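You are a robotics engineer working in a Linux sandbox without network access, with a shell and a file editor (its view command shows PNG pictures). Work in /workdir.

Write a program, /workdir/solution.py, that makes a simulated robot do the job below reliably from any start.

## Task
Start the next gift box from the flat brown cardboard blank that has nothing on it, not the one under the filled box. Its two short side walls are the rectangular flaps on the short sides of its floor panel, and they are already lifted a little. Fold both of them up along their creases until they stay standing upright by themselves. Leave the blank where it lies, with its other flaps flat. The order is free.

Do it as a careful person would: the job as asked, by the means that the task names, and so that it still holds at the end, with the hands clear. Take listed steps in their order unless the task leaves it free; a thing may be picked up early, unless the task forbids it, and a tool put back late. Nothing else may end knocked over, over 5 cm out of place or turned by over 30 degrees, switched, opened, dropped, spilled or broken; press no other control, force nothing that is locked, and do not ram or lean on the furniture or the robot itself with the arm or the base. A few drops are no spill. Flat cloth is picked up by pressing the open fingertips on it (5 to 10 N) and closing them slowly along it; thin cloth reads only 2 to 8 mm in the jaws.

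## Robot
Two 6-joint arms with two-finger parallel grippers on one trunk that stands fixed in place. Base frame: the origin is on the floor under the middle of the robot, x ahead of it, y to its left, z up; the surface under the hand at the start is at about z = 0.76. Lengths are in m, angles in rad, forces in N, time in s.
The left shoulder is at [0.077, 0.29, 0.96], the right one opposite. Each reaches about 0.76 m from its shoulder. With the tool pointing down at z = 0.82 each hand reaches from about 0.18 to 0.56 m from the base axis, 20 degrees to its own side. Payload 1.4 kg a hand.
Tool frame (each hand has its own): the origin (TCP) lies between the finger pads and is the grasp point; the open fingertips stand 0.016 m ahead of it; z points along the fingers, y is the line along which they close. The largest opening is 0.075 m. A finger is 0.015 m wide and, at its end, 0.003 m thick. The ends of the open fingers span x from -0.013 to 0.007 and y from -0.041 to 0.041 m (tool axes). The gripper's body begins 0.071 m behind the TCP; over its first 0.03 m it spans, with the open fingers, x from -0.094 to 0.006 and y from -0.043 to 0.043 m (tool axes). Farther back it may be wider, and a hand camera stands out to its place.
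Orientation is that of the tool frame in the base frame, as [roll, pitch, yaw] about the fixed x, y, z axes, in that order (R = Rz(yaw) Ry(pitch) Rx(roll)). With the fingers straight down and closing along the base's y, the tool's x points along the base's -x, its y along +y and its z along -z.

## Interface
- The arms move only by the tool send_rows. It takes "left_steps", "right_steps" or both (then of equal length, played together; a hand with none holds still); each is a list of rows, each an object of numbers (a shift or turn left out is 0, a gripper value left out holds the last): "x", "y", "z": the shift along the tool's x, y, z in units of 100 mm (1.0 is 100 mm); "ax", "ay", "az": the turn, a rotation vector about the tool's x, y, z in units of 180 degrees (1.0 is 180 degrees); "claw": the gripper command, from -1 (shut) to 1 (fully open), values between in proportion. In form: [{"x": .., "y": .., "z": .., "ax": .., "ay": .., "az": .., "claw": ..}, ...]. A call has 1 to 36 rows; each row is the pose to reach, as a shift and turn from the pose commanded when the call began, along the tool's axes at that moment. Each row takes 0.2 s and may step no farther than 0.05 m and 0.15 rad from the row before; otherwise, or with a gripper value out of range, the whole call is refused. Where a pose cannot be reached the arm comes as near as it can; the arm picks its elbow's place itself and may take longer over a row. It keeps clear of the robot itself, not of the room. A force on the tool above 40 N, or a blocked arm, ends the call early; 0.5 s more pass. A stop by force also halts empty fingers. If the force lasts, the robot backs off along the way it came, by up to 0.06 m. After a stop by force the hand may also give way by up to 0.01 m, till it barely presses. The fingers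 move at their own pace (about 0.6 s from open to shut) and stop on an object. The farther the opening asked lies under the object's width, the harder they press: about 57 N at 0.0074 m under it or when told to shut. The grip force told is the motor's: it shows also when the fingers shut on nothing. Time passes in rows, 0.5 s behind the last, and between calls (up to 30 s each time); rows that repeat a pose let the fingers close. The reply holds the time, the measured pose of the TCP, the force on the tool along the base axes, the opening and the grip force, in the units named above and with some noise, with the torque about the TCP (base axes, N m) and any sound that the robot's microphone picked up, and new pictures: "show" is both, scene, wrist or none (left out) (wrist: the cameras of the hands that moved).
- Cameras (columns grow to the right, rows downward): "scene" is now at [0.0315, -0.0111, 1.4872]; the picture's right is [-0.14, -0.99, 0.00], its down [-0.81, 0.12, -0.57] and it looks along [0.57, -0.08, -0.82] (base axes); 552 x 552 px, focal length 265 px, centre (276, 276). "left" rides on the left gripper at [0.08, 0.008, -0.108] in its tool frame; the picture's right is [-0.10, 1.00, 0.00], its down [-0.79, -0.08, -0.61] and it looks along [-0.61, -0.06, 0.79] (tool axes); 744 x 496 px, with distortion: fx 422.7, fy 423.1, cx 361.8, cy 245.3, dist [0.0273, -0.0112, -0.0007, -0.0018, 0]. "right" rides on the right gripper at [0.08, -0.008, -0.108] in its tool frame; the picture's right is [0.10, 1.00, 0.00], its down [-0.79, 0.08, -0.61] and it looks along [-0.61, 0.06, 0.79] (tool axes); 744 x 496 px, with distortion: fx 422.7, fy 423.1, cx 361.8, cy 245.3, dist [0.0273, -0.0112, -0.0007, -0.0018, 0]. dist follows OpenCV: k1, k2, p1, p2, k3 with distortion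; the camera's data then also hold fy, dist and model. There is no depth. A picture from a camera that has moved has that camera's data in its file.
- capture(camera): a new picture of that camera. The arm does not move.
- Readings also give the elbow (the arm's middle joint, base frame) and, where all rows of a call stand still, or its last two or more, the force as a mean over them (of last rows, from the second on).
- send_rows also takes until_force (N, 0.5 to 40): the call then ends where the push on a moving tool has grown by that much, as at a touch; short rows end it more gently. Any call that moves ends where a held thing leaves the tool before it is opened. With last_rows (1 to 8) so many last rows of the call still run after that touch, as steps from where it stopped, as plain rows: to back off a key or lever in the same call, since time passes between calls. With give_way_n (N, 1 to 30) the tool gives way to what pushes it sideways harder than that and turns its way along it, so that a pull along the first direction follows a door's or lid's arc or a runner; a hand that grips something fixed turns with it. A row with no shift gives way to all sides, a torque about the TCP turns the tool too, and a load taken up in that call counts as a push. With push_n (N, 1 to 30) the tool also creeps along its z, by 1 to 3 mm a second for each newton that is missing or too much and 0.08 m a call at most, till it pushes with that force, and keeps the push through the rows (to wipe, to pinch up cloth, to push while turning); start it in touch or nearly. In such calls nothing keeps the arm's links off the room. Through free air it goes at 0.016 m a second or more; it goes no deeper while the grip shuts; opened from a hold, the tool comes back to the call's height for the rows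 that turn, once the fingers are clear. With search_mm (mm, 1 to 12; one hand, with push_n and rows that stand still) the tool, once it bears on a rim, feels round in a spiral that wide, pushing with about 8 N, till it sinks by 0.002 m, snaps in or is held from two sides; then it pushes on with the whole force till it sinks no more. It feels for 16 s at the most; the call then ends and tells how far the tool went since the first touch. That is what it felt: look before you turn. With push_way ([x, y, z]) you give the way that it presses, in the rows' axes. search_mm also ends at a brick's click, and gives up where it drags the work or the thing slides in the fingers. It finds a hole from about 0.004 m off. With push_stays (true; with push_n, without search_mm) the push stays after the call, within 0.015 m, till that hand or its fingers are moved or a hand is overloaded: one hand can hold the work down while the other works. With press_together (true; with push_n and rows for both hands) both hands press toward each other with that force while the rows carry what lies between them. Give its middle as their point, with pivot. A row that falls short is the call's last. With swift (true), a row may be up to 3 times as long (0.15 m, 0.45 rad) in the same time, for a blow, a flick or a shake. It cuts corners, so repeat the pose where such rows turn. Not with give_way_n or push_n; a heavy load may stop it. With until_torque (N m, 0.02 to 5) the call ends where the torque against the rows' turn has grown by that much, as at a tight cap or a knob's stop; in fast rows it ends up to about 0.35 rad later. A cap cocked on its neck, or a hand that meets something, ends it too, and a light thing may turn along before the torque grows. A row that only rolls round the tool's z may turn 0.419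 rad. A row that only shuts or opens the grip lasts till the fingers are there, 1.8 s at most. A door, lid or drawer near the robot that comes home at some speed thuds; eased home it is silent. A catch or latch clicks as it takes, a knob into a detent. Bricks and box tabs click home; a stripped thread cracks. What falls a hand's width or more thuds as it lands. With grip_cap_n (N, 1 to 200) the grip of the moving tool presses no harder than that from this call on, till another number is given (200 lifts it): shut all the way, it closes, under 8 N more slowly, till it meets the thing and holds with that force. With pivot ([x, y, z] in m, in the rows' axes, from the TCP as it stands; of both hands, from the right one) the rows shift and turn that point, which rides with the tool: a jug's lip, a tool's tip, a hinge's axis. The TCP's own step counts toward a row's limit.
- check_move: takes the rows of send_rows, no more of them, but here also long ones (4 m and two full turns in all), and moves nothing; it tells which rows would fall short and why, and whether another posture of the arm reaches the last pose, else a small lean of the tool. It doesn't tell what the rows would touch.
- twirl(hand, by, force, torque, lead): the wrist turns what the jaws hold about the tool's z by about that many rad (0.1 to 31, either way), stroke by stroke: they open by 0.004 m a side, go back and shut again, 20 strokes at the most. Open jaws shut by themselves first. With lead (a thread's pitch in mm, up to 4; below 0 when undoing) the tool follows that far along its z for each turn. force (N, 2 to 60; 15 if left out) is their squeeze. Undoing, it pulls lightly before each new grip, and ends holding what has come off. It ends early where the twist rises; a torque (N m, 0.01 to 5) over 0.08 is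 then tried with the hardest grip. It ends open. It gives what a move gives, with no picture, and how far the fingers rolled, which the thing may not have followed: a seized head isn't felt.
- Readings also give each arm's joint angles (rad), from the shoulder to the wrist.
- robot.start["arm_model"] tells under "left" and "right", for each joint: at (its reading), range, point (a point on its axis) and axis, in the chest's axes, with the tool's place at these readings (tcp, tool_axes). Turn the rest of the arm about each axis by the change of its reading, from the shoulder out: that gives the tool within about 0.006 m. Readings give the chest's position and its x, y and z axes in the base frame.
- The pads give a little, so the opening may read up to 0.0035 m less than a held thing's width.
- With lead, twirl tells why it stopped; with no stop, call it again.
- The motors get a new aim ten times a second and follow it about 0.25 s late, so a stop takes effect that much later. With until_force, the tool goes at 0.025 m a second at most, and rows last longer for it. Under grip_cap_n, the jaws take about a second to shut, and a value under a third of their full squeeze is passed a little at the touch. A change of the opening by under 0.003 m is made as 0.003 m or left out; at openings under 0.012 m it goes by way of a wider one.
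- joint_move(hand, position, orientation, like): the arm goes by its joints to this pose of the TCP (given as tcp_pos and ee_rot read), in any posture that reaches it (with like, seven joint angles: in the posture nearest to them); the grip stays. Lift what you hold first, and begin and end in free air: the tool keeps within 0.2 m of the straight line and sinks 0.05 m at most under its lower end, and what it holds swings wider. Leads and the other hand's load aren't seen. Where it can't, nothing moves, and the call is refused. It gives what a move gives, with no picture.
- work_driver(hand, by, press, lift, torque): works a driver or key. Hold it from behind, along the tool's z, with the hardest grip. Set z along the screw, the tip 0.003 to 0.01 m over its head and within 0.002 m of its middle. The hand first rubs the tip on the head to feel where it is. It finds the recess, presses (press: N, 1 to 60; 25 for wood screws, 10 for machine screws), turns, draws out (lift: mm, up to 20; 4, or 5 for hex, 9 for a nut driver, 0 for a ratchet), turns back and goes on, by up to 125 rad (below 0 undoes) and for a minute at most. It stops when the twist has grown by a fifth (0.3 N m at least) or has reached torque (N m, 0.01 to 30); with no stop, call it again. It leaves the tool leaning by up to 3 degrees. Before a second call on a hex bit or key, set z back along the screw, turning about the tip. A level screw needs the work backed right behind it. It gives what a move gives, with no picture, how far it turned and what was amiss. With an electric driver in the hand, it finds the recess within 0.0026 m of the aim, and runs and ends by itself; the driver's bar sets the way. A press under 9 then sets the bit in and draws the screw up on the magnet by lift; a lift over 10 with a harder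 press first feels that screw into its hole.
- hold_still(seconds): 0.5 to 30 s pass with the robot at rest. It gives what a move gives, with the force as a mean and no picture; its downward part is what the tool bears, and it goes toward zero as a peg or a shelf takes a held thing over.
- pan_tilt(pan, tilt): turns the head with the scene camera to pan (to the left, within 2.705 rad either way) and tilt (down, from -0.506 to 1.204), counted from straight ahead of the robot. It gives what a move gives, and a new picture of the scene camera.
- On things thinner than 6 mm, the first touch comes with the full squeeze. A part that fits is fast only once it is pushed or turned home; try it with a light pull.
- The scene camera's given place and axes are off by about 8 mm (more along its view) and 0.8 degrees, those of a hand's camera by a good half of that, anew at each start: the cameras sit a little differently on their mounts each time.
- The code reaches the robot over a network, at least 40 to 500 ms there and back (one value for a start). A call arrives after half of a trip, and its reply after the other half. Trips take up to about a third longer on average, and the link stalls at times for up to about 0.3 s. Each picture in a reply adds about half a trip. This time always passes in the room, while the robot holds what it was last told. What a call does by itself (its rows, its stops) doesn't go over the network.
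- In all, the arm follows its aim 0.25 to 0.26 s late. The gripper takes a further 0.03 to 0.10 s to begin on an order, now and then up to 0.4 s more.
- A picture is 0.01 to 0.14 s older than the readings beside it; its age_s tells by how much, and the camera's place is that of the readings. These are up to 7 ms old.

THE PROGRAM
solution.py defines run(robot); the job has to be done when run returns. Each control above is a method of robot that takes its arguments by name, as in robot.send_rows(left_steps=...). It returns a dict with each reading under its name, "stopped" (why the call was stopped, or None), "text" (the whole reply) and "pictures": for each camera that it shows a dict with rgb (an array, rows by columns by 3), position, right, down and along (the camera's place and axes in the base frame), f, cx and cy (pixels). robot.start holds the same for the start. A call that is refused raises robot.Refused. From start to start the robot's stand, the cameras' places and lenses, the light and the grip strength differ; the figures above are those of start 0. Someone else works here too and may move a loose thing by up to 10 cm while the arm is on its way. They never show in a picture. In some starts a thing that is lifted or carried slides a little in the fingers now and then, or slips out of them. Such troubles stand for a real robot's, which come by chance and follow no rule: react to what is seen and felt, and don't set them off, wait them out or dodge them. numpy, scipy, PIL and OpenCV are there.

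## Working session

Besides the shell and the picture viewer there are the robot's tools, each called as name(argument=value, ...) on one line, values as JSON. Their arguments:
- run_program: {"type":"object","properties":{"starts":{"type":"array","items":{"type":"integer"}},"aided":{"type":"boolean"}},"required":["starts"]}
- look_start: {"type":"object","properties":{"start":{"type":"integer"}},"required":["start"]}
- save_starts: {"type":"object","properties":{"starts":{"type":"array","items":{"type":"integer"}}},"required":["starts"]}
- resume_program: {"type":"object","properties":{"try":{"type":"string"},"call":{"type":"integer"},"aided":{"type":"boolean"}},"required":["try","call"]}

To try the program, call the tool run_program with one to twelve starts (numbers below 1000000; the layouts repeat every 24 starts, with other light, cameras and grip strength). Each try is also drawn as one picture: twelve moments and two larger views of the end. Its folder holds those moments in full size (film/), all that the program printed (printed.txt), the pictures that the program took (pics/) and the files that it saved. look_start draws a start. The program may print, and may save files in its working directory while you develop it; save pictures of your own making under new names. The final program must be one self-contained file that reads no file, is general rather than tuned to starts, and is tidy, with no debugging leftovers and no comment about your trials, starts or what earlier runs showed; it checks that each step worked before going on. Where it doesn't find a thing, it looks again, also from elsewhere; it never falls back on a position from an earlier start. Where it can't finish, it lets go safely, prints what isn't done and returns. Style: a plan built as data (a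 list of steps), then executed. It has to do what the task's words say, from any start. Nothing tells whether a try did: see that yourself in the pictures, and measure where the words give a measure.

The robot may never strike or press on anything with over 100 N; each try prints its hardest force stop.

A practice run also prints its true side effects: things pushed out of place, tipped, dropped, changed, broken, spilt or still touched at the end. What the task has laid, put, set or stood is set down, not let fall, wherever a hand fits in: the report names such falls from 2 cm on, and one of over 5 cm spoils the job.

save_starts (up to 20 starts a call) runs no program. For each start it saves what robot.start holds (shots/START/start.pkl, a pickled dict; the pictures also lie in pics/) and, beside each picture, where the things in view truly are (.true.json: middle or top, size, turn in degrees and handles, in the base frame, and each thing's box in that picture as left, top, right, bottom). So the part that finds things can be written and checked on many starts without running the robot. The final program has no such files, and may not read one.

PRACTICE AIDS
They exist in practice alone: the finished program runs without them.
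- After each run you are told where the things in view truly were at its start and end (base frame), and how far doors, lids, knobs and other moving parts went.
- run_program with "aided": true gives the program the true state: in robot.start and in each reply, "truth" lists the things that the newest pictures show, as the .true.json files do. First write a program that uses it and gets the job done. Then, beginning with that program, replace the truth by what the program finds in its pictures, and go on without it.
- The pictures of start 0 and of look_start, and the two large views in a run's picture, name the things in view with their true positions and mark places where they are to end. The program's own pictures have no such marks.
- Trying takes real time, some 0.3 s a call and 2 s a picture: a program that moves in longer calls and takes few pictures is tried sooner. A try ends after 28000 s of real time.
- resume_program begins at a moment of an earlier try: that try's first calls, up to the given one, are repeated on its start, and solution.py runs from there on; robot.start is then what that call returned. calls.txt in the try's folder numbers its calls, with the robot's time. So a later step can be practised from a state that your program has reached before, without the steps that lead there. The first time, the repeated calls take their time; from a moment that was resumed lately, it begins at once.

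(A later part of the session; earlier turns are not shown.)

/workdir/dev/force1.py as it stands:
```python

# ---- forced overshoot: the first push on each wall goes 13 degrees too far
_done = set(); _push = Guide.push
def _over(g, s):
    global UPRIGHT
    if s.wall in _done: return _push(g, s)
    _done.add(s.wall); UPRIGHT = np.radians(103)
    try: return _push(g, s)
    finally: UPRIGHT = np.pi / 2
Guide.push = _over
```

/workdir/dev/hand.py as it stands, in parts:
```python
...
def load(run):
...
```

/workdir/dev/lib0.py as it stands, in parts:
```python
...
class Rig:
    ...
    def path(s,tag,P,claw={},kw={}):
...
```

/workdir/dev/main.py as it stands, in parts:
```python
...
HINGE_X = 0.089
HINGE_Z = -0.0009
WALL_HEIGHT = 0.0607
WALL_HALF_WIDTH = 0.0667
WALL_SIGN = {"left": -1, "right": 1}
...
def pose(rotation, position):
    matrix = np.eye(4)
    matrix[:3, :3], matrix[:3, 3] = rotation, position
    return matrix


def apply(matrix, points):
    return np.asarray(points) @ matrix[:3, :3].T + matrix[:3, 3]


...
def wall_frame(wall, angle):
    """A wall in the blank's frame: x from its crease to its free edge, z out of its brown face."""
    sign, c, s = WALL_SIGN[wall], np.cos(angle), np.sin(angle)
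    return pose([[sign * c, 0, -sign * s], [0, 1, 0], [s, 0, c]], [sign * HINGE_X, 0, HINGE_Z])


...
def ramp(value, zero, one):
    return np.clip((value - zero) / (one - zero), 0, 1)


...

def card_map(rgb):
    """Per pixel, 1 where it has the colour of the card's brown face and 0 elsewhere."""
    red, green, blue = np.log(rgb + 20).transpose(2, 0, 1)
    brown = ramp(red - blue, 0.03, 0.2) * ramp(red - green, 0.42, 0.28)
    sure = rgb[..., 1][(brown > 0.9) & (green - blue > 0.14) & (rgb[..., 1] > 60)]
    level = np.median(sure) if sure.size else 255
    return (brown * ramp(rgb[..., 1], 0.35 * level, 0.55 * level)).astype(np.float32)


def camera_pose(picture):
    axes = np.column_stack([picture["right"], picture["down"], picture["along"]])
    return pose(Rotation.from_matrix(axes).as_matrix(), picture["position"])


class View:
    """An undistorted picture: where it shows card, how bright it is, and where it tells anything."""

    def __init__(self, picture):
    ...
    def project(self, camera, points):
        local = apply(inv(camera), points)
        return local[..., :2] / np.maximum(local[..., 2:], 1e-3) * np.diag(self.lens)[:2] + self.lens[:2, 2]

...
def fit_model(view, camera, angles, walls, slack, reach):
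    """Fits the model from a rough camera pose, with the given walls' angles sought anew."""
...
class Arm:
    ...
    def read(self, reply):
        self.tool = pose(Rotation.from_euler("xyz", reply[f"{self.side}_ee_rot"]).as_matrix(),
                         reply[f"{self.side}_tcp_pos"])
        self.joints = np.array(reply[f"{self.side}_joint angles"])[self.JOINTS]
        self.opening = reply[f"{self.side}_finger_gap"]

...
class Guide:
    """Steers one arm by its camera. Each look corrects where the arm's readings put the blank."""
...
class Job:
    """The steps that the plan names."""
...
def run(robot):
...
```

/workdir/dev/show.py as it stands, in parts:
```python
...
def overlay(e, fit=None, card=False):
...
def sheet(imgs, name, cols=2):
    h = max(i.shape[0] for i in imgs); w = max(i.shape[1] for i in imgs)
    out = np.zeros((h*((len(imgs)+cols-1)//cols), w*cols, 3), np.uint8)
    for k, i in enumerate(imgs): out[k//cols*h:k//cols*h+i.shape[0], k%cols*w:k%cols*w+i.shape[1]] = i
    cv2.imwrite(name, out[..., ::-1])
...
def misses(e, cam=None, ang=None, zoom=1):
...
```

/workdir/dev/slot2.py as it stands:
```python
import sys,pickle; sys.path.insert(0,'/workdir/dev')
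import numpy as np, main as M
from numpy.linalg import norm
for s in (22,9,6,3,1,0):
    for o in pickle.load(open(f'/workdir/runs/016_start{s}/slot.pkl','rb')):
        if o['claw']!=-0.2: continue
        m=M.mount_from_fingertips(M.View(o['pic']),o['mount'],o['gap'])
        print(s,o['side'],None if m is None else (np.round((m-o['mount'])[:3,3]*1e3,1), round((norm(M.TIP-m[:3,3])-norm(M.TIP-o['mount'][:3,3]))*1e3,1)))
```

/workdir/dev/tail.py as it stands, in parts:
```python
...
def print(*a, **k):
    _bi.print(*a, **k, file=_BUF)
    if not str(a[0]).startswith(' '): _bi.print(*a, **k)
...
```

View /workdir/dev/v.png

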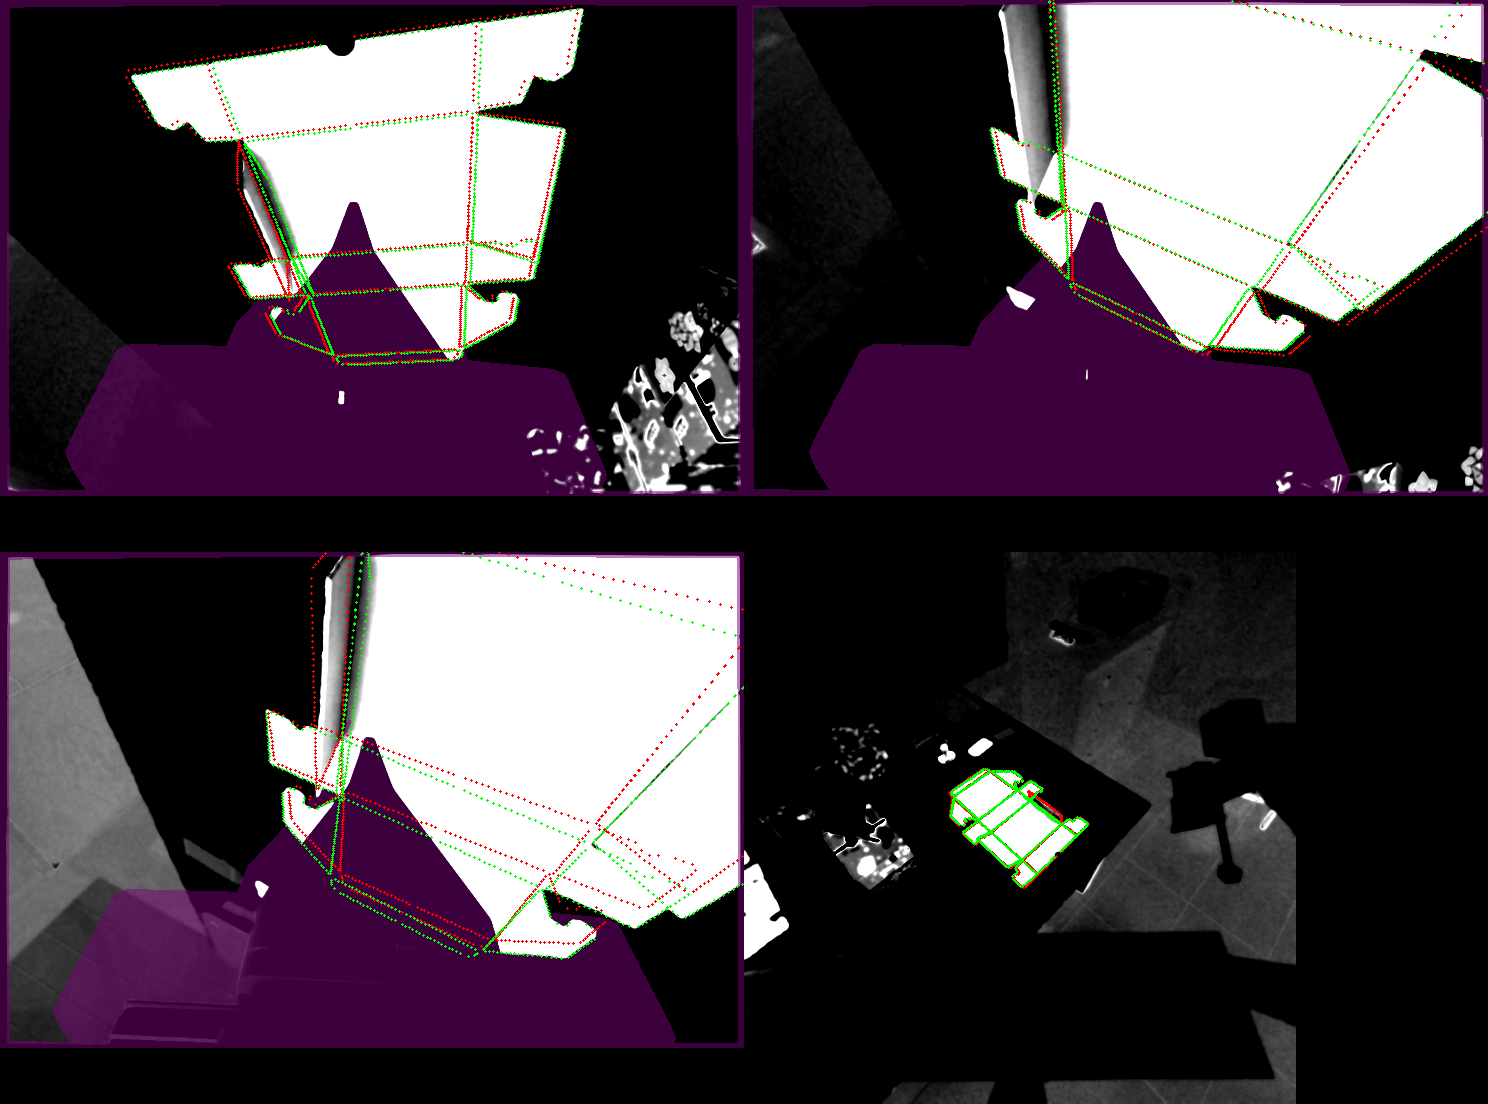

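```bash
cd /workdir; nproc; cat > dev/replay.py <<'E'
# replays logged looks with a given module; prints angle errors
import sys,pickle,glob,importlib; sys.path.insert(0,'/workdir/dev')
import numpy as np, cv2
from multiprocessing import Pool
cv2.setNumThreads(1)
M=importlib.import_module(sys.argv[1])
def one(run):
    out=[]
    try: L=pickle.load(open(run+'/log.pkl','rb'))
    except Exception: return out
    for k,e in enumerate(L):
        if 'reach' not in e: continue
        v=M.View(e['pic']); head=len(e['walls'])==2
        if not head: v.known=(e['known']|((v.card>=0.5)&(v.known>0))).astype(np.float32)
        f=M.fit_model(v,e['guess'],e['a0'],e['walls'],M.Job.HEAD_SLACK if head else M.Guide.SLACK,e['reach'])
        for w in e['walls']:
            if w in e['true']: out.append((run[14:],k,head,w,e['true'][w],np.degrees(f.angles[w])-e['true'][w],np.degrees(f.doubts[w]),f.sound,f.hits,f.share,e['reach']))
    return out
runs=sorted(sum((glob.glob(f'/workdir/runs/{p}*') for p in sys.argv[2:]),[]))
with Pool() as p: R=sum(p.map(one,runs,1),[])
pickle.dump(R,open(f'/tmp/replay_{sys.argv[1]}.pkl','wb'))
for head in (False,True):
  for lo,hi in ((0,35),(35,80),(80,95),(95,120)):
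    S=[r for r in R if r[2]==head and lo<=r[4]<hi]
    if not S: continue
    m=[r for r in S if r[7] and r[6]<4]; e=np.array([r[5] for r in m] or [0])
    print('head' if head else 'hand',lo,hi,'n',len(S),'unsound',sum(not r[7] for r in S),'unmeasured',sum(r[7] and r[6]>=4 for r in S),f'err mean {e.mean():.2f} sd {e.std():.2f} max {np.abs(e).max():.1f} >3: {(np.abs(e)>3).sum()} min share {min(r[9] for r in S):.2f}')
for r in R:
    if not r[7] or (r[6]<4 and abs(r[5])>4): print('  ',r[0],r[1],'head' if r[2] else 'hand',r[3],f'true {r[4]} err {r[5]:.1f} sd {r[6]:.1f} hits {r[8]} share {r[9]:.2f}') if '-q' not in sys.argv else None
E
cp dev/main.py dev/old.py
python - <<'E'
s=open('/workdir/dev/main.py').read()
a=s.index('def card_map'); b=s.index('def camera_pose')
s=s[:a]+'''def card_map(rgb):
    """Per pixel, 1 where it has the colour of the card's brown face and 0 elsewhere.

    Card in the shade is as dark as the fingers may be, but of a much fuller brown.
    """
    red, green, blue = np.log(rgb + 20).transpose(2, 0, 1)
    brown = ramp(red - blue, 0.03, 0.2) * ramp(red - green, 0.42, 0.28)
    sure = (brown > 0.9) & (green - blue > 0.14) & (rgb[..., 1] > 60)
    if not sure.any():
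        return np.zeros(sure.shape, np.float32)
    light = rgb[..., 1] / np.median(rgb[..., 1][sure])
    fullness = (red - blue) / np.median((red - blue)[sure])
    shaded = ramp(light, 0.12, 0.22) * ramp(fullness, 0.7, 1.0)
    return (brown * np.maximum(ramp(light, 0.35, 0.55), shaded)).astype(np.float32)


'''+s[b:]
open('/workdir/dev/main.py','w').write(s)
E
time python dev/replay.py old 014 015 017 018 -q; time python dev/replay.py main 014 015 017 018; python dev/slot2.py
```

```text
2
hand 0 35 n 134 unsound 0 unmeasured 0 err mean -0.27 sd 0.28 max 0.8 >3: 0 min share 0.91
hand 35 80 n 127 unsound 0 unmeasured 0 err mean -0.42 sd 0.35 max 1.3 >3: 0 min share 0.90
hand 80 95 n 84 unsound 0 unmeasured 0 err mean -0.72 sd 0.40 max 1.7 >3: 0 min share 0.90
hand 95 120 n 74 unsound 11 unmeasured 13 err mean 3.92 sd 7.41 max 20.2 >3: 18 min share 0.62
head 0 35 n 43 unsound 0 unmeasured 14 err mean -1.61 sd 0.51 max 2.7 >3: 0 min share 0.99
head 35 80 n 1 unsound 0 unmeasured 0 err mean -1.20 sd 0.00 max 1.2 >3: 0 min share 0.98
head 80 95 n 23 unsound 0 unmeasured 0 err mean -0.60 sd 2.16 max 3.7 >3: 4 min share 0.96
head 95 120 n 15 unsound 0 unmeasured 0 err mean 16.31 sd 2.66 max 19.5 >3: 15 min share 0.99
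hand 0 35 n 134 unsound 0 unmeasured 0 err mean -0.89 sd 0.36 max 1.4 >3: 0 min share 0.91
hand 35 80 n 127 unsound 0 unmeasured 1 err mean -1.26 sd 0.65 max 3.7 >3: 1 min share 0.87
hand 80 95 n 84 unsound 0 unmeasured 0 err mean -2.28 sd 1.03 max 5.0 >3: 21 min share 0.85
hand 95 120 n 74 unsound 0 unmeasured 0 err mean -2.12 sd 1.49 max 7.6 >3: 9 min share 0.88
head 0 35 n 43 unsound 0 unmeasured 14 err mean -1.61 sd 0.51 max 2.7 >3: 0 min share 0.99
head 35 80 n 1 unsound 0 unmeasured 0 err mean -1.26 sd 0.00 max 1.3 >3: 0 min share 0.99
head 80 95 n 23 unsound 0 unmeasured 0 err mean -3.67 sd 3.37 max 10.4 >3: 11 min share 0.99
head 95 120 n 15 unsound 0 unmeasured 0 err mean 0.15 sd 0.33 max 0.5 >3: 0 min share 1.00
   014_start22 11 hand right true 82.8 err -4.4 sd 1.9 hits 265 share 0.92
   014_start22 27 head left true 89.0 err -5.9 sd 1.7 hits 503 share 0.99
   014_start3 12 hand right true 88.8 err -5.0 sd 2.5 hits 285 share 0.93
   014_start3 27 head left true 89.3 err -8.7 sd 2.2 hits 459 share 1.00
   014_start6 27 head left true 90.7 err -10.4 sd 2.0 hits 443 share 0.99
   014_start9 26 head left true 89.3 err -4.3 sd 2.1 hits 433 share 0.99
   015_start0 40 head left true 89.2 err -5.4 sd 1.8 hits 480 share 1.00
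   015_start22 11 hand right true 85.4 err -4.0 sd 1.8 hits 271 share 0.91
   015_start22 26 head left true 90.4 err -7.3 sd 1.7 hits 490 share 1.00
   015_start9 28 head left true 90.5 err -5.8 sd 2.1 hits 435 share 0.99
   017_start0 30 head left true 89.3 err -7.7 sd 1.8 hits 470 share 0.99
   017_start22 30 head left true 90.7 err -7.4 sd 1.7 hits 491 share 0.99
   017_start3 31 head left true 90.1 err -8.4 sd 2.2 hits 457 share 1.00
   017_start9 29 head left true 90.0 err -4.6 sd 2.2 hits 420 share 0.99
   018_start25 16 hand right true 103.0 err -4.2 sd 0.8 hits 408 share 1.00
   018_start25 19 hand right true 103.0 err -6.0 sd 2.1 hits 413 share 1.00
   018_start25 20 hand right true 103.0 err -7.1 sd 1.3 hits 441 share 1.00
   018_start25 23 hand right true 103.0 err -6.1 sd 2.3 hits 411 share 1.00
   018_start25 24 hand right true 103.0 err -7.6 sd 1.3 hits 441 share 1.00
   018_start25 27 hand right true 103.0 err -5.7 sd 1.7 hits 416 share 1.00
   018_start25 32 hand right true 103.0 err -5.9 sd 1.6 hits 412 share 1.00
   018_start25 35 hand right true 103.0 err -6.1 sd 1.9 hits 414 share 1.00
22 left (array([16.1, -0. , -2.2]), np.float64(10.6))
22 right (array([-6.4, -4.1, -1.3]), np.float64(-1.8))
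9 left (array([ 2. , -0.2, -8.7]), np.float64(8.5))
9 right (array([-1.4, -3.8,  3.7]), np.float64(-3.6))
6 left (array([ 2.6,  2.6, -1.2]), np.float64(2.5))
6 right (array([-0.8, -0.9,  4.2]), np.float64(-4.0))
3 left (array([-3.1, -1.3,  4.4]), np.float64(-5.4))
3 right (array([ 0.1,  0.4, -0.8]), np.float64(0.7))
1 left (array([-4.4, -3.7,  0.8]), np.float64(-3.0))
1 right (array([-4.1, -1.4,  1.2]), np.float64(-3.0))
0 left (array([-9.6,  5. ,  8.3]), np.float64(-11.6))
0 right (array([ 1.9, -1.7,  3.8]), np.float64(-2.2))
real	0m42.852s
user	1m18.014s
sys	0m0.965s

real	0m33.751s
user	1m1.627s
sys	0m0.460s
```

```bash
cd /workdir; for p in "0.95, 1.1" "1.0, 1.15" "1.05, 1.2"; do sed "s/ramp(fullness, 0.7, 1.0)/ramp(fullness, $p)/" dev/main.py > dev/trial.py; echo "== $p"; python dev/replay.py trial 014 015 017 018 -q; done
```

```text
== 0.95, 1.1
hand 0 35 n 134 unsound 0 unmeasured 0 err mean -0.77 sd 0.37 max 1.4 >3: 0 min share 0.93
hand 35 80 n 127 unsound 0 unmeasured 0 err mean -1.11 sd 0.64 max 3.2 >3: 1 min share 0.90
hand 80 95 n 84 unsound 0 unmeasured 0 err mean -1.97 sd 0.81 max 3.6 >3: 8 min share 0.84
hand 95 120 n 74 unsound 0 unmeasured 3 err mean -1.78 sd 0.78 max 4.9 >3: 5 min share 0.87
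head 0 35 n 43 unsound 0 unmeasured 14 err mean -1.61 sd 0.51 max 2.7 >3: 0 min share 0.98
head 35 80 n 1 unsound 0 unmeasured 0 err mean -1.19 sd 0.00 max 1.2 >3: 0 min share 1.00
head 80 95 n 23 unsound 0 unmeasured 0 err mean -2.45 sd 2.37 max 8.2 >3: 8 min share 0.98
head 95 120 n 15 unsound 0 unmeasured 0 err mean 0.88 sd 0.87 max 2.3 >3: 0 min share 0.98
== 1.0, 1.15
hand 0 35 n 134 unsound 0 unmeasured 0 err mean -0.68 sd 0.36 max 1.4 >3: 0 min share 0.93
hand 35 80 n 127 unsound 0 unmeasured 0 err mean -1.05 sd 0.61 max 3.1 >3: 1 min share 0.90
hand 80 95 n 84 unsound 0 unmeasured 0 err mean -1.95 sd 0.68 max 3.6 >3: 7 min share 0.85
hand 95 120 n 74 unsound 0 unmeasured 4 err mean -1.66 sd 0.55 max 3.4 >3: 2 min share 0.90
head 0 35 n 43 unsound 0 unmeasured 14 err mean -1.61 sd 0.51 max 2.7 >3: 0 min share 0.98
head 35 80 n 1 unsound 0 unmeasured 0 err mean -1.19 sd 0.00 max 1.2 >3: 0 min share 1.00
head 80 95 n 23 unsound 0 unmeasured 0 err mean -2.01 sd 1.97 max 6.9 >3: 6 min share 0.98
head 95 120 n 15 unsound 0 unmeasured 0 err mean 1.29 sd 1.09 max 3.0 >3: 0 min share 0.98
== 1.05, 1.2
hand 0 35 n 134 unsound 0 unmeasured 0 err mean -0.55 sd 0.35 max 1.3 >3: 0 min share 0.92
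hand 35 80 n 127 unsound 0 unmeasured 0 err mean -0.99 sd 0.58 max 3.0 >3: 0 min share 0.90
hand 80 95 n 84 unsound 0 unmeasured 0 err mean -1.87 sd 0.61 max 3.5 >3: 3 min share 0.88
hand 95 120 n 74 unsound 0 unmeasured 5 err mean -1.60 sd 0.44 max 2.6 >3: 0 min share 0.90
head 0 35 n 43 unsound 0 unmeasured 14 err mean -1.62 sd 0.51 max 2.7 >3: 0 min share 0.97
head 35 80 n 1 unsound 0 unmeasured 0 err mean -1.19 sd 0.00 max 1.2 >3: 0 min share 1.00
head 80 95 n 23 unsound 0 unmeasured 0 err mean -1.69 sd 1.78 max 5.8 >3: 4 min share 0.97
head 95 120 n 15 unsound 0 unmeasured 0 err mean 1.85 sd 1.44 max 4.3 >3: 5 min share 0.97
```

```bash
cd /workdir; sed -i "s/ramp(fullness, 0.7, 1.0)/ramp(fullness, 1.0, 1.15)/" dev/main.py; cat > dev/zoom.py <<'E'
import sys,pickle; sys.path.insert(0,'/workdir/dev')
import numpy as np, cv2, main as M, old as O
rows=[]
for a in sys.argv[1:]:
    run,k=a.split(':'); e=pickle.load(open(f'/workdir/runs/{run}/log.pkl','rb'))[int(k)]
    v=M.View(e['pic']); o=O.View(e['pic']); w=e['walls'][0]
    img=cv2.undistort(np.array(e['pic']['rgb'],np.uint8),v.lens,np.array(e['pic'].get('dist',np.zeros(5)),float))
    P=v.project(e['camera'],M.apply(M.wall_frame(w,np.radians(e['true'][w])),M.WALL_CORNERS))
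    head=len(e['walls'])==2; h=25 if head else 100; z=300/(2*h)
    c=np.clip(P.mean(0) if head else P[1:3].mean(0),[h,h],[img.shape[1]-h,img.shape[0]-h]).astype(int); row=[]
    for im in (img,np.dstack([o.card*255]*3),np.dstack([v.card*255]*3)):
        p=cv2.resize(im.astype(np.uint8)[c[1]-h:c[1]+h,c[0]-h:c[0]+h],(300,300),interpolation=cv2.INTER_NEAREST).copy()
        if im is not img: cv2.polylines(p,[np.round(((P-c+h+.5)*z-.5)*8).astype(np.int32)],True,(255,0,0),1,cv2.LINE_AA,3)
        row.append(p)
    rows.append(np.hstack(row))
if len(rows)%2: rows.append(rows[0]*0)
cv2.imwrite('/workdir/dev/v.png',np.vstack([np.hstack(rows[i:i+2]) for i in range(0,len(rows),2)])[...,::-1])
E
grep -c . runs/017_start22/full.txt; grep -n "#1[3-6] \|#2[6-9] \|#30" runs/017_start22/full.txt | cut -c1-100; python dev/zoom.py 014_start3:12 017_start22:15 017_start22:27 017_start22:29 017_start22:30 018_start25:20
```

```text
36
16:  #13 t=47 r hits=274 0.98 ang=[29.1 87.5] sd=[0.6 0.6] d=0mm/0.0 TRUE L=29.9 R=88.0 [0.465, 0.01
17:  #14 t=48 r hits=275 0.97 ang=[29.1 90.2] sd=[0.6 0.6] d=1mm/0.1 TRUE L=29.9 R=91.0 [0.465, 0.01
18:  #15 t=56 r hits=414 0.98 ang=[30.1 89.7] sd=[1.6 0.6] d=10mm/3.3 TRUE L=29.9 R=91.1 [0.465, 0.0
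20:  #16 t=67 l hits=565 1.00 ang=[29.6 85.8] sd=[0.4 6.7] d=13mm/3.1 TRUE L=29.9 R=91.1 [0.465, 0.0
31:  #26 t=93 l hits=288 0.94 ang=[84.  88.8] sd=[0.7 1. ] d=0mm/0.1 TRUE L=84.5 R=91.1 [0.468, 0.01
32:  #27 t=95 l hits=283 0.93 ang=[87.6 88.9] sd=[0.7 0.9] d=0mm/0.1 TRUE L=87.9 R=91.1 [0.468, 0.01
33:  #28 t=96 l hits=286 0.93 ang=[90.3 89. ] sd=[0.7 0.9] d=0mm/0.0 TRUE L=90.6 R=91.1 [0.468, 0.01
34:  #29 t=105 l hits=597 0.99 ang=[89.2 88.7] sd=[ 0.5 10.8] d=18mm/4.2 TRUE L=90.7 R=91.1 [0.468, 
35:  #30 t=111 l+r hits=486 0.98 ang=[87.9 91.9] sd=[1.6 1.9] d=7mm/0.4 TRUE L=90.7 R=91.1 [0.468, 0
```

View /workdir/dev/v.png

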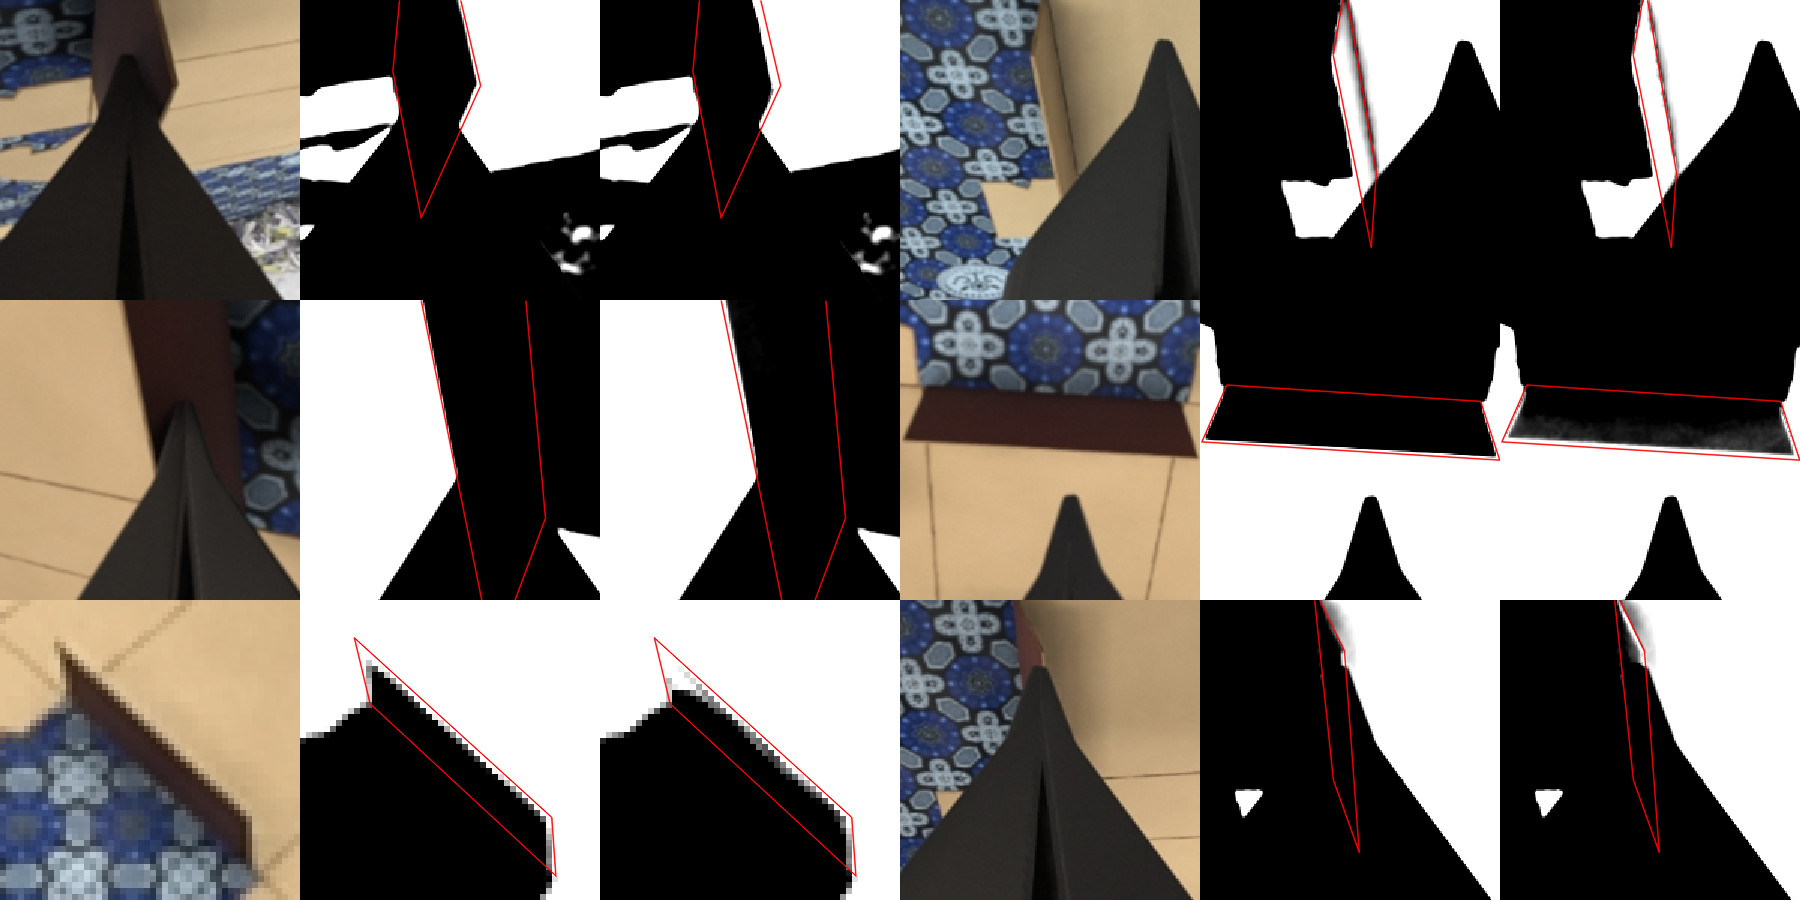

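```bash
cd /workdir; sed -i "s/fullness = (red - blue) \/ np.median((red - blue)\[sure\])/fullness = (green - blue) \/ np.median((green - blue)[sure])/" dev/main.py; for p in "0.8, 1.0" "0.9, 1.1" "1.0, 1.15"; do sed "s/ramp(fullness, 1.0, 1.15)/ramp(fullness, $p)/" dev/main.py > dev/trial.py; echo "== $p"; python dev/replay.py trial 014 015 017 018 -q; done
```

```text
== 0.8, 1.0
hand 0 35 n 134 unsound 0 unmeasured 0 err mean -0.78 sd 0.36 max 1.3 >3: 0 min share 0.92
hand 35 80 n 127 unsound 0 unmeasured 0 err mean -0.98 sd 0.55 max 2.4 >3: 0 min share 0.90
hand 80 95 n 84 unsound 0 unmeasured 0 err mean -1.48 sd 0.58 max 3.2 >3: 2 min share 0.91
hand 95 120 n 74 unsound 0 unmeasured 0 err mean -1.39 sd 0.74 max 2.5 >3: 0 min share 0.93
head 0 35 n 43 unsound 0 unmeasured 14 err mean -1.62 sd 0.51 max 2.7 >3: 0 min share 0.98
head 35 80 n 1 unsound 0 unmeasured 0 err mean -1.19 sd 0.00 max 1.2 >3: 0 min share 1.00
head 80 95 n 23 unsound 0 unmeasured 0 err mean -1.61 sd 1.26 max 3.7 >3: 1 min share 0.98
head 95 120 n 15 unsound 0 unmeasured 0 err mean 0.96 sd 0.62 max 2.0 >3: 0 min share 0.98
== 0.9, 1.1
hand 0 35 n 134 unsound 0 unmeasured 0 err mean -0.61 sd 0.35 max 1.2 >3: 0 min share 0.92
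hand 35 80 n 127 unsound 0 unmeasured 0 err mean -0.87 sd 0.49 max 2.4 >3: 0 min share 0.90
hand 80 95 n 84 unsound 0 unmeasured 0 err mean -1.33 sd 0.50 max 3.2 >3: 2 min share 0.90
hand 95 120 n 74 unsound 0 unmeasured 3 err mean -1.37 sd 0.91 max 3.1 >3: 1 min share 0.94
head 0 35 n 43 unsound 0 unmeasured 14 err mean -1.62 sd 0.51 max 2.7 >3: 0 min share 0.97
head 35 80 n 1 unsound 0 unmeasured 0 err mean -1.19 sd 0.00 max 1.2 >3: 0 min share 1.00
head 80 95 n 23 unsound 0 unmeasured 0 err mean -1.45 sd 1.39 max 3.7 >3: 1 min share 0.99
head 95 120 n 15 unsound 0 unmeasured 0 err mean 1.85 sd 1.22 max 3.8 >3: 5 min share 0.97
== 1.0, 1.15
hand 0 35 n 134 unsound 0 unmeasured 0 err mean -0.43 sd 0.32 max 1.1 >3: 0 min share 0.91
hand 35 80 n 127 unsound 0 unmeasured 0 err mean -0.74 sd 0.43 max 2.5 >3: 0 min share 0.90
hand 80 95 n 84 unsound 0 unmeasured 0 err mean -1.23 sd 0.44 max 3.1 >3: 2 min share 0.89
hand 95 120 n 74 unsound 0 unmeasured 2 err mean -1.29 sd 1.07 max 3.1 >3: 2 min share 0.93
head 0 35 n 43 unsound 0 unmeasured 14 err mean -1.62 sd 0.51 max 2.7 >3: 0 min share 0.97
head 35 80 n 1 unsound 0 unmeasured 0 err mean -1.19 sd 0.00 max 1.2 >3: 0 min share 1.00
head 80 95 n 23 unsound 0 unmeasured 0 err mean -1.32 sd 1.55 max 3.6 >3: 1 min share 0.98
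head 95 120 n 15 unsound 0 unmeasured 0 err mean 2.35 sd 1.49 max 4.9 >3: 5 min share 0.97
```

```bash
cd /workdir; python - <<'E'
s=open('dev/main.py').read()
def rep(a,b,n=1):
    global s
    assert s.count(a)==n,(s.count(a),a)
    s=s.replace(a,b)
rep("ramp(fullness, 1.0, 1.15)","ramp(fullness, 0.9, 1.1)")
rep("HINGE_Z = -0.0009\n","HINGE_Z = -0.0009\nWALL_THICKNESS = 0.001\n")
rep('''    """A wall in the blank's frame: x from its crease to its free edge, z out of its brown face."""
    sign, c, s = WALL_SIGN[wall], np.cos(angle), np.sin(angle)
    return pose([[sign * c, 0, -sign * s], [0, 1, 0], [s, 0, c]], [sign * HINGE_X, 0, HINGE_Z])
''','''    """A wall's outer face in the blank's frame: x from its crease to its free edge, z to its brown side."""
    sign, c, s = WALL_SIGN[wall], np.cos(angle), np.sin(angle)
    axes = np.array([[sign * c, 0, -sign * s], [0, 1, 0], [s, 0, c]])
    return pose(axes, [sign * HINGE_X, 0, HINGE_Z] - WALL_THICKNESS * axes[:, 2])
''')
open('dev/main.py','w').write(s)
E
python dev/replay.py main 012 013 014 015 017 018
```

```text
hand 0 35 n 210 unsound 1 unmeasured 0 err mean 0.45 sd 0.62 max 3.9 >3: 1 min share 0.78
hand 35 80 n 184 unsound 0 unmeasured 8 err mean -0.03 sd 0.68 max 2.2 >3: 0 min share 0.83
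hand 80 95 n 138 unsound 0 unmeasured 0 err mean -0.49 sd 0.50 max 2.6 >3: 0 min share 0.90
hand 95 120 n 74 unsound 0 unmeasured 4 err mean -0.39 sd 0.94 max 5.6 >3: 1 min share 0.92
head 0 35 n 59 unsound 0 unmeasured 22 err mean -0.70 sd 0.50 max 1.6 >3: 0 min share 0.97
head 35 80 n 1 unsound 0 unmeasured 0 err mean -0.19 sd 0.00 max 0.2 >3: 0 min share 1.00
head 80 95 n 39 unsound 0 unmeasured 0 err mean -0.54 sd 1.41 max 2.7 >3: 0 min share 0.98
head 95 120 n 15 unsound 0 unmeasured 0 err mean 2.87 sd 1.17 max 4.9 >3: 5 min share 0.97
   012_start9 15 hand left true 34.8 err -0.8 sd 1.0 hits 257 share 0.78
   018_start25 18 head right true 103.0 err 4.9 sd 2.1 hits 508 share 0.99
   018_start25 22 head right true 103.0 err 4.5 sd 2.1 hits 509 share 0.99
   018_start25 31 head right true 103.0 err 4.2 sd 2.1 hits 513 share 0.99
   018_start25 34 head right true 103.0 err 4.8 sd 2.1 hits 509 share 0.99
   018_start25 35 hand right true 103.0 err 5.6 sd 3.6 hits 408 share 0.99
```

```bash
cd /workdir; cat dev/main.py dev/tail.py dev/force1.py > solution.py; python -c "import solution"
```

```text
(no output)
```

run_program(starts=[24,25,26], aided=true)

```text
start 24: the program ran to its end; ended at 191 s after 115 calls; force stops 0; side effects: none; picture: runs/019_start24/film.png
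truly, at the start (base frame, m): lower blank left wall middle [0.42, 0.06, 0.776], turned to 30.0 degrees (shut 90.0, open 0.0); lower blank right wall middle [0.584, -0.103, 0.776], turned to 30.0 degrees (shut 90.0, open 0.0); lower blank front wall middle [0.432, -0.092, 0.761], turned to 0.0 degrees (shut 90.0, open 0.0); lower blank left front tab middle [0.347, -0.011, 0.761], turned to 0.0 degrees (shut 90.0, open 0.0); lower blank left back tab middle [0.487, 0.135, 0.761], turned to 0.0 degrees (shut 90.0, open 0.0); gift with a red bow middle [0.391, 0.401, 0.859], turned -44.0 degrees; lower blank right front tab middle [0.512, -0.176, 0.761], turned to -0.0 degrees (shut 90.0, open 0.0); flat box blank middle [0.502, -0.021, 0.761], turned -45.0 degrees; maroon gift middle [0.39, 0.403, 0.792], turned -45.0 degrees; lower blank left lid wing middle [0.559, 0.191, 0.761], turned to 0.0 degrees (shut 90.0, open 0.0); lower blank back wall middle [0.572, 0.049, 0.761], turned to 0.0 degrees (shut 90.0, open 0.0); lower blank lid middle [0.642, 0.119, 0.761], turned to -0.0 degrees (shut 90.0, open 0.0)
truly, at the end (base frame, m): lower blank left wall middle [0.439, 0.042, 0.791], turned to 90.6 degrees (shut 90.0, open 0.0); lower blank right wall middle [0.565, -0.084, 0.791], turned to 91.9 degrees (shut 90.0, open 0.0); gift with a red bow middle [0.391, 0.401, 0.859], turned -44.0 degrees; maroon gift middle [0.39, 0.403, 0.792], turned -45.0 degrees; lower blank right front tab middle [0.513, -0.176, 0.761], turned to -0.0 degrees (shut 90.0, open 0.0); lower blank left back tab middle [0.488, 0.135, 0.761], turned to 0.0 degrees (shut 90.0, open 0.0); lower blank front wall middle [0.432, -0.092, 0.761], turned to 0.0 degrees (shut 90.0, open 0.0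); gift with a pink bow middle [0.529, 0.536, 0.859], turned -46.0 degrees; lower blank left lid wing middle [0.559, 0.191, 0.761], turned to 0.0 degrees (shut 90.0, open 0.0); lower blank left front tab middle [0.347, -0.011, 0.761], turned to -0.0 degrees (shut 90.0, open 0.0); flat box blank middle [0.502, -0.021, 0.761], turned -45.0 degrees; tape dispenser middle [0.424, 0.657, 0.805], turned -53.0 degrees
truly, parts that move: lower blank left wall turns from 90 (shut) to 0 (open) degrees: 30 at the start, 29.8 to 103.9 on the way, 90.6 at the end; lower blank right wall turns from 90 (shut) to 0 (open) degrees: 30 at the start, 30 to 102 on the way, 91.9 at the end; lower blank front wall turns from 90 (shut) to 0 (open) degrees: 0 at the start, 0 to 0.1 on the way, 0 at the end; lower blank left front tab turns from 90 (shut) to 0 (open) degrees: 0 at the start, 0 to 0 on the way, -0 at the end; lower blank left back tab turns from 90 (shut) to 0 (open) degrees: 0 at the start, 0 to 0.1 on the way, 0 at the end; lower blank right front tab turns from 90 (shut) to 0 (open) degrees: -0 at the start, -0 to -0 on the way, -0 at the end; lower blank left lid wing turns from 90 (shut) to 0 (open) degrees: 0 at the start, 0 to 0 on the way, 0 at the end; lower blank back wall turns from 90 (shut) to 0 (open) degrees: 0 at the start, 0 to 0 on the way, -0 at the end
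Setback: the left wall is out of the left arm's reach
Both side walls stand upright.

start 25: the program ran to its end; ended at 247 s after 143 calls; force stops 0; side effects: none; picture: runs/019_start25/film.png
truly, at the start (base frame, m): lower blank left wall middle [0.35, 0.131, 0.776], turned to 30.0 degrees (shut 90.0, open 0.0); lower blank right wall middle [0.513, -0.032, 0.776], turned to 30.0 degrees (shut 90.0, open 0.0); lower blank right front tab middle [0.442, -0.106, 0.761], turned to -0.0 degrees (shut 90.0, open 0.0); lower blank front wall middle [0.361, -0.021, 0.761], turned to 0.0 degrees (shut 90.0, open 0.0); lower blank left back tab middle [0.417, 0.206, 0.761], turned to 0.0 degrees (shut 90.0, open 0.0); lower blank left front tab middle [0.276, 0.06, 0.761], turned to 0.0 degrees (shut 90.0, open 0.0); lower blank left lid wing middle [0.488, 0.262, 0.761], turned to 0.0 degrees (shut 90.0, open 0.0); flat box blank middle [0.431, 0.049, 0.761], turned -45.0 degrees; lower blank back wall middle [0.502, 0.12, 0.761], turned to 0.0 degrees (shut 90.0, open 0.0); gift with a red bow middle [0.32, 0.472, 0.859], turned -44.0 degrees; lower blank lid middle [0.571, 0.19, 0.761], turned to -0.0 degrees (shut 90.0, open 0.0); maroon gift middle [0.32, 0.474, 0.792], turned -45.0 degrees; lower blank right back tab middle [0.588, 0.035, 0.761], turned to 0.0 degrees (shut 90.0, open 0.0); lower blank tuck flap middle [0.628, 0.246, 0.761], turned to -0.0 degrees (shut 90.0, open 0.0); lower blank right lid wing middle [0.643, 0.107, 0.761], turned to 0.0 degrees (shut 90.0, open 0.0); gift with a pink bow middle [0.458, 0.607, 0.859], turned -46.0 degrees
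truly, at the end (base frame, m): lower blank left wall middle [0.369, 0.114, 0.791], turned to 89.9 degrees (shut 90.0, open 0.0); lower blank right wall middle [0.495, -0.013, 0.791], turned to 91.8 degrees (shut 90.0, open 0.0); gift with a red bow middle [0.32, 0.472, 0.859], turned -44.0 degrees; maroon gift middle [0.32, 0.474, 0.792], turned -45.0 degrees; lower blank left back tab middle [0.418, 0.207, 0.761], turned to 0.0 degrees (shut 90.0, open 0.0); lower blank left lid wing middle [0.49, 0.262, 0.761], turned to 0.0 degrees (shut 90.0, open 0.0); lower blank right front tab middle [0.442, -0.105, 0.761], turned to 0.0 degrees (shut 90.0, open 0.0); lower blank left front tab middle [0.277, 0.061, 0.761], turned to 0.0 degrees (shut 90.0, open 0.0); lower blank back wall middle [0.502, 0.12, 0.761], turned to 0.0 degrees (shut 90.0, open 0.0); lower blank front wall middle [0.361, -0.02, 0.761], turned to 0.0 degrees (shut 90.0, open 0.0); flat box blank middle [0.432, 0.05, 0.761], turned -45.0 degrees; gift with a pink bow middle [0.458, 0.607, 0.859], turned -46.0 degrees; lower blank lid middle [0.572, 0.19, 0.761], turned to -0.0 degrees (shut 90.0, open 0.0); lower blank tuck flap middle [0.629, 0.246, 0.761], turned to 0.0 degrees (shut 90.0, open 0.0)
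truly, parts that move: lower blank left wall turns from 90 (shut) to 0 (open) degrees: 30 at the start, 29.7 to 102.6 on the way, 89.9 at the end; lower blank right wall turns from 90 (shut) to 0 (open) degrees: 30 at the start, 30 to 103.6 on the way, 91.8 at the end; lower blank right front tab turns from 90 (shut) to 0 (open) degrees: -0 at the start, -0 to -0 on the way, 0 at the end; lower blank front wall turns from 90 (shut) to 0 (open) degrees: 0 at the start, 0 to 0 on the way, 0 at the end; lower blank left back tab turns from 90 (shut) to 0 (open) degrees: 0 at the start, 0 to 0 on the way, 0 at the end; lower blank left front tab turns from 90 (shut) to 0 (open) degrees: 0 at the start, 0 to 0 on the way, 0 at the end; lower blank left lid wing turns from 90 (shut) to 0 (open) degrees: 0 at the start, 0 to 0 on the way, 0 at the end; lower blank back wall turns from 90 (shut) to 0 (open) degrees: 0 at the start, 0 to 0 on the way, 0 at the end
Setback: the right hand's camera doesn't show the blank where it was
Setback: the left hand's camera doesn't show the blank where it was
Setback: the left hand's camera doesn't show the blank where it was
Both side walls stand upright.

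start 26: the program ran to its end; ended at 186 s after 116 calls; force stops 0; side effects: none; picture: runs/019_start26/film.png
truly, at the start (base frame, m): lower blank left wall middle [0.385, 0.096, 0.776], turned to 30.0 degrees (shut 90.0, open 0.0); lower blank right wall middle [0.548, -0.067, 0.776], turned to 30.0 degrees (shut 90.0, open 0.0); lower blank left back tab middle [0.452, 0.17, 0.761], turned to 0.0 degrees (shut 90.0, open 0.0); lower blank front wall middle [0.396, -0.056, 0.761], turned to 0.0 degrees (shut 90.0, open 0.0); lower blank left front tab middle [0.311, 0.025, 0.761], turned to 0.0 degrees (shut 90.0, open 0.0); lower blank left lid wing middle [0.524, 0.226, 0.761], turned to 0.0 degrees (shut 90.0, open 0.0); lower blank right front tab middle [0.477, -0.141, 0.761], turned to -0.0 degrees (shut 90.0, open 0.0); gift with a red bow middle [0.356, 0.436, 0.859], turned -44.0 degrees; flat box blank middle [0.467, 0.014, 0.761], turned -45.0 degrees; lower blank back wall middle [0.537, 0.085, 0.761], turned to 0.0 degrees (shut 90.0, open 0.0); maroon gift middle [0.355, 0.438, 0.792], turned -45.0 degrees; lower blank lid middle [0.607, 0.154, 0.761], turned to -0.0 degrees (shut 90.0, open 0.0); lower blank tuck flap middle [0.663, 0.211, 0.761], turned to -0.0 degrees (shut 90.0, open 0.0); lower blank right back tab middle [0.623, -0.001, 0.761], turned to 0.0 degrees (shut 90.0, open 0.0); lower blank right lid wing middle [0.679, 0.071, 0.761], turned to 0.0 degrees (shut 90.0, open 0.0); gift with a pink bow middle [0.494, 0.571, 0.859], turned -46.0 degrees
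truly, at the end (base frame, m): lower blank left wall middle [0.405, 0.078, 0.791], turned to 90.5 degrees (shut 90.0, open 0.0); lower blank right wall middle [0.531, -0.049, 0.791], turned to 90.4 degrees (shut 90.0, open 0.0); gift with a red bow middle [0.356, 0.436, 0.859], turned -44.0 degrees; maroon gift middle [0.355, 0.438, 0.792], turned -45.0 degrees; lower blank left back tab middle [0.454, 0.171, 0.761], turned to 0.0 degrees (shut 90.0, open 0.0); lower blank left lid wing middle [0.526, 0.226, 0.761], turned to 0.0 degrees (shut 90.0, open 0.0); lower blank right front tab middle [0.478, -0.141, 0.761], turned to 0.0 degrees (shut 90.0, open 0.0); gift with a pink bow middle [0.494, 0.571, 0.859], turned -46.0 degrees; lower blank front wall middle [0.397, -0.055, 0.761], turned to 0.0 degrees (shut 90.0, open 0.0); lower blank left front tab middle [0.313, 0.026, 0.761], turned to 0.0 degrees (shut 90.0, open 0.0); lower blank back wall middle [0.539, 0.084, 0.761], turned to 0.0 degrees (shut 90.0, open 0.0); flat box blank middle [0.468, 0.015, 0.761], turned -45.0 degrees; lower blank lid middle [0.609, 0.154, 0.761], turned to -0.0 degrees (shut 90.0, open 0.0)
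truly, parts that move: lower blank left wall turns from 90 (shut) to 0 (open) degrees: 30 at the start, 29.7 to 102.7 on the way, 90.5 at the end; lower blank right wall turns from 90 (shut) to 0 (open) degrees: 30 at the start, 30 to 103.9 on the way, 90.4 at the end; lower blank left back tab turns from 90 (shut) to 0 (open) degrees: 0 at the start, 0 to 0 on the way, 0 at the end; lower blank front wall turns from 90 (shut) to 0 (open) degrees: 0 at the start, 0 to 0 on the way, 0 at the end; lower blank left front tab turns from 90 (shut) to 0 (open) degrees: 0 at the start, 0 to 0 on the way, 0 at the end; lower blank left lid wing turns from 90 (shut) to 0 (open) degrees: 0 at the start, 0 to 0 on the way, 0 at the end; lower blank right front tab turns from 90 (shut) to 0 (open) degrees: -0 at the start, -0 to -0 on the way, 0 at the end; lower blank back wall turns from 90 (shut) to 0 (open) degrees: 0 at the start, 0 to 0 on the way, 0 at the end
Both side walls stand upright.
```

```bash
cd /workdir; grep -B3 "Setback" runs/019_start25/full.txt | cut -c1-200; ks=$(grep -B1 "Setback" runs/019_start25/full.txt | grep -o "#[0-9]*" | tr -d '#'); python - $ks <<'E'
import sys,pickle; sys.path.insert(0,'/workdir/dev')
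import show as S
L=pickle.load(open('/workdir/runs/019_start25/log.pkl','rb'))
S.sheet([S.misses(L[int(k)]) for k in sys.argv[1:]]+[S.overlay(L[int(sys.argv[2])],card=True)],'/workdir/dev/v.png')
E
```

```text
  #18 t=71 r hits=212 0.92 ang=[ 30.2 103.1] sd=[1.2 0.9] d=3mm/0.3 TRUE L=29.8 R=103.6 [0.428, 0.053] -46.0 tip=[ 34.2 -31.9  71.9] lag=[ 2.8  0.6 -3.9] elb=69 skew=5.8
  #19 t=74 r hits=149 0.93 ang=[ 29.  102.7] sd=[11.5  1.3] d=1mm/0.3 TRUE L=29.8 R=103.6 [0.428, 0.053] -46.0 tip=[ 54.4 -18.2  41.5] lag=[ 1.3 -0.8 -4.4] elb=67 skew=5.9
  #20 t=77 r hits=109 0.54 ang=[ 28.9 120.1] sd=[11.5  5.1] d=0mm/0.4 TRUE L=29.8 R=103.6 [0.428, 0.053] -46.0 tip=[ 75.7 -20.4  39.2] lag=[0.2 1.  4. ] elb=68 skew=5.9
Setback: the right hand's camera doesn't show the blank where it was
--
  #48 t=189 l hits=231 0.92 ang=[101.8  91.4] sd=[0.5 0.9] d=1mm/0.1 TRUE L=102.6 R=91.8 [0.432, 0.05] -45.0 tip=[-46.2 -20.9  73.3] lag=[ 0.9  4.6 -4.5] elb=73 skew=4.8
  #49 t=192 l hits=188 0.96 ang=[101.8  91.2] sd=[ 0.5 11.5] d=0mm/0.1 TRUE L=102.6 R=91.8 [0.432, 0.05] -45.0 tip=[-54.2 -19.6  41.9] lag=[ 0.6  4.7 -4.8] elb=80 skew=4.8
  #50 t=195 l hits=148 0.78 ang=[100.   91.2] sd=[ 0.5 11.5] d=1mm/0.2 TRUE L=101.3 R=91.8 [0.432, 0.05] -45.0 tip=[-74.5 -19.6  39.6] lag=[2.4 2.3 3.9] elb=86 skew=4.8
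Setback: the left hand's camera doesn't show the blank where it was
--
  #56 t=222 l hits=152 0.85 ang=[99.  93.6] sd=[ 0.5 11.5] d=2mm/0.3 TRUE L=100.0 R=91.8 [0.432, 0.05] -45.0 tip=[-75.6 -24.4  41. ] lag=[0.8 1.7 3.1] elb=87 skew=5.6
  #57 t=224 l hits=132 0.79 ang=[92.3 93.6] sd=[ 1.  11.5] d=1mm/0.1 TRUE L=93.2 R=91.8 [0.432, 0.05] -45.0 tip=[-82.7 -21.3  39.8] lag=[1.2 2.7 3.9] elb=89 skew=5.6
  #58 t=227 l hits=139 0.76 ang=[91.1 93.6] sd=[ 0.5 11.5] d=1mm/0.2 TRUE L=91.6 R=91.8 [0.432, 0.05] -45.0 tip=[-84.4 -20.1  40.4] lag=[1.2 2.9 3.3] elb=89 skew=5.6
Setback: the left hand's camera doesn't show the blank where it was
```

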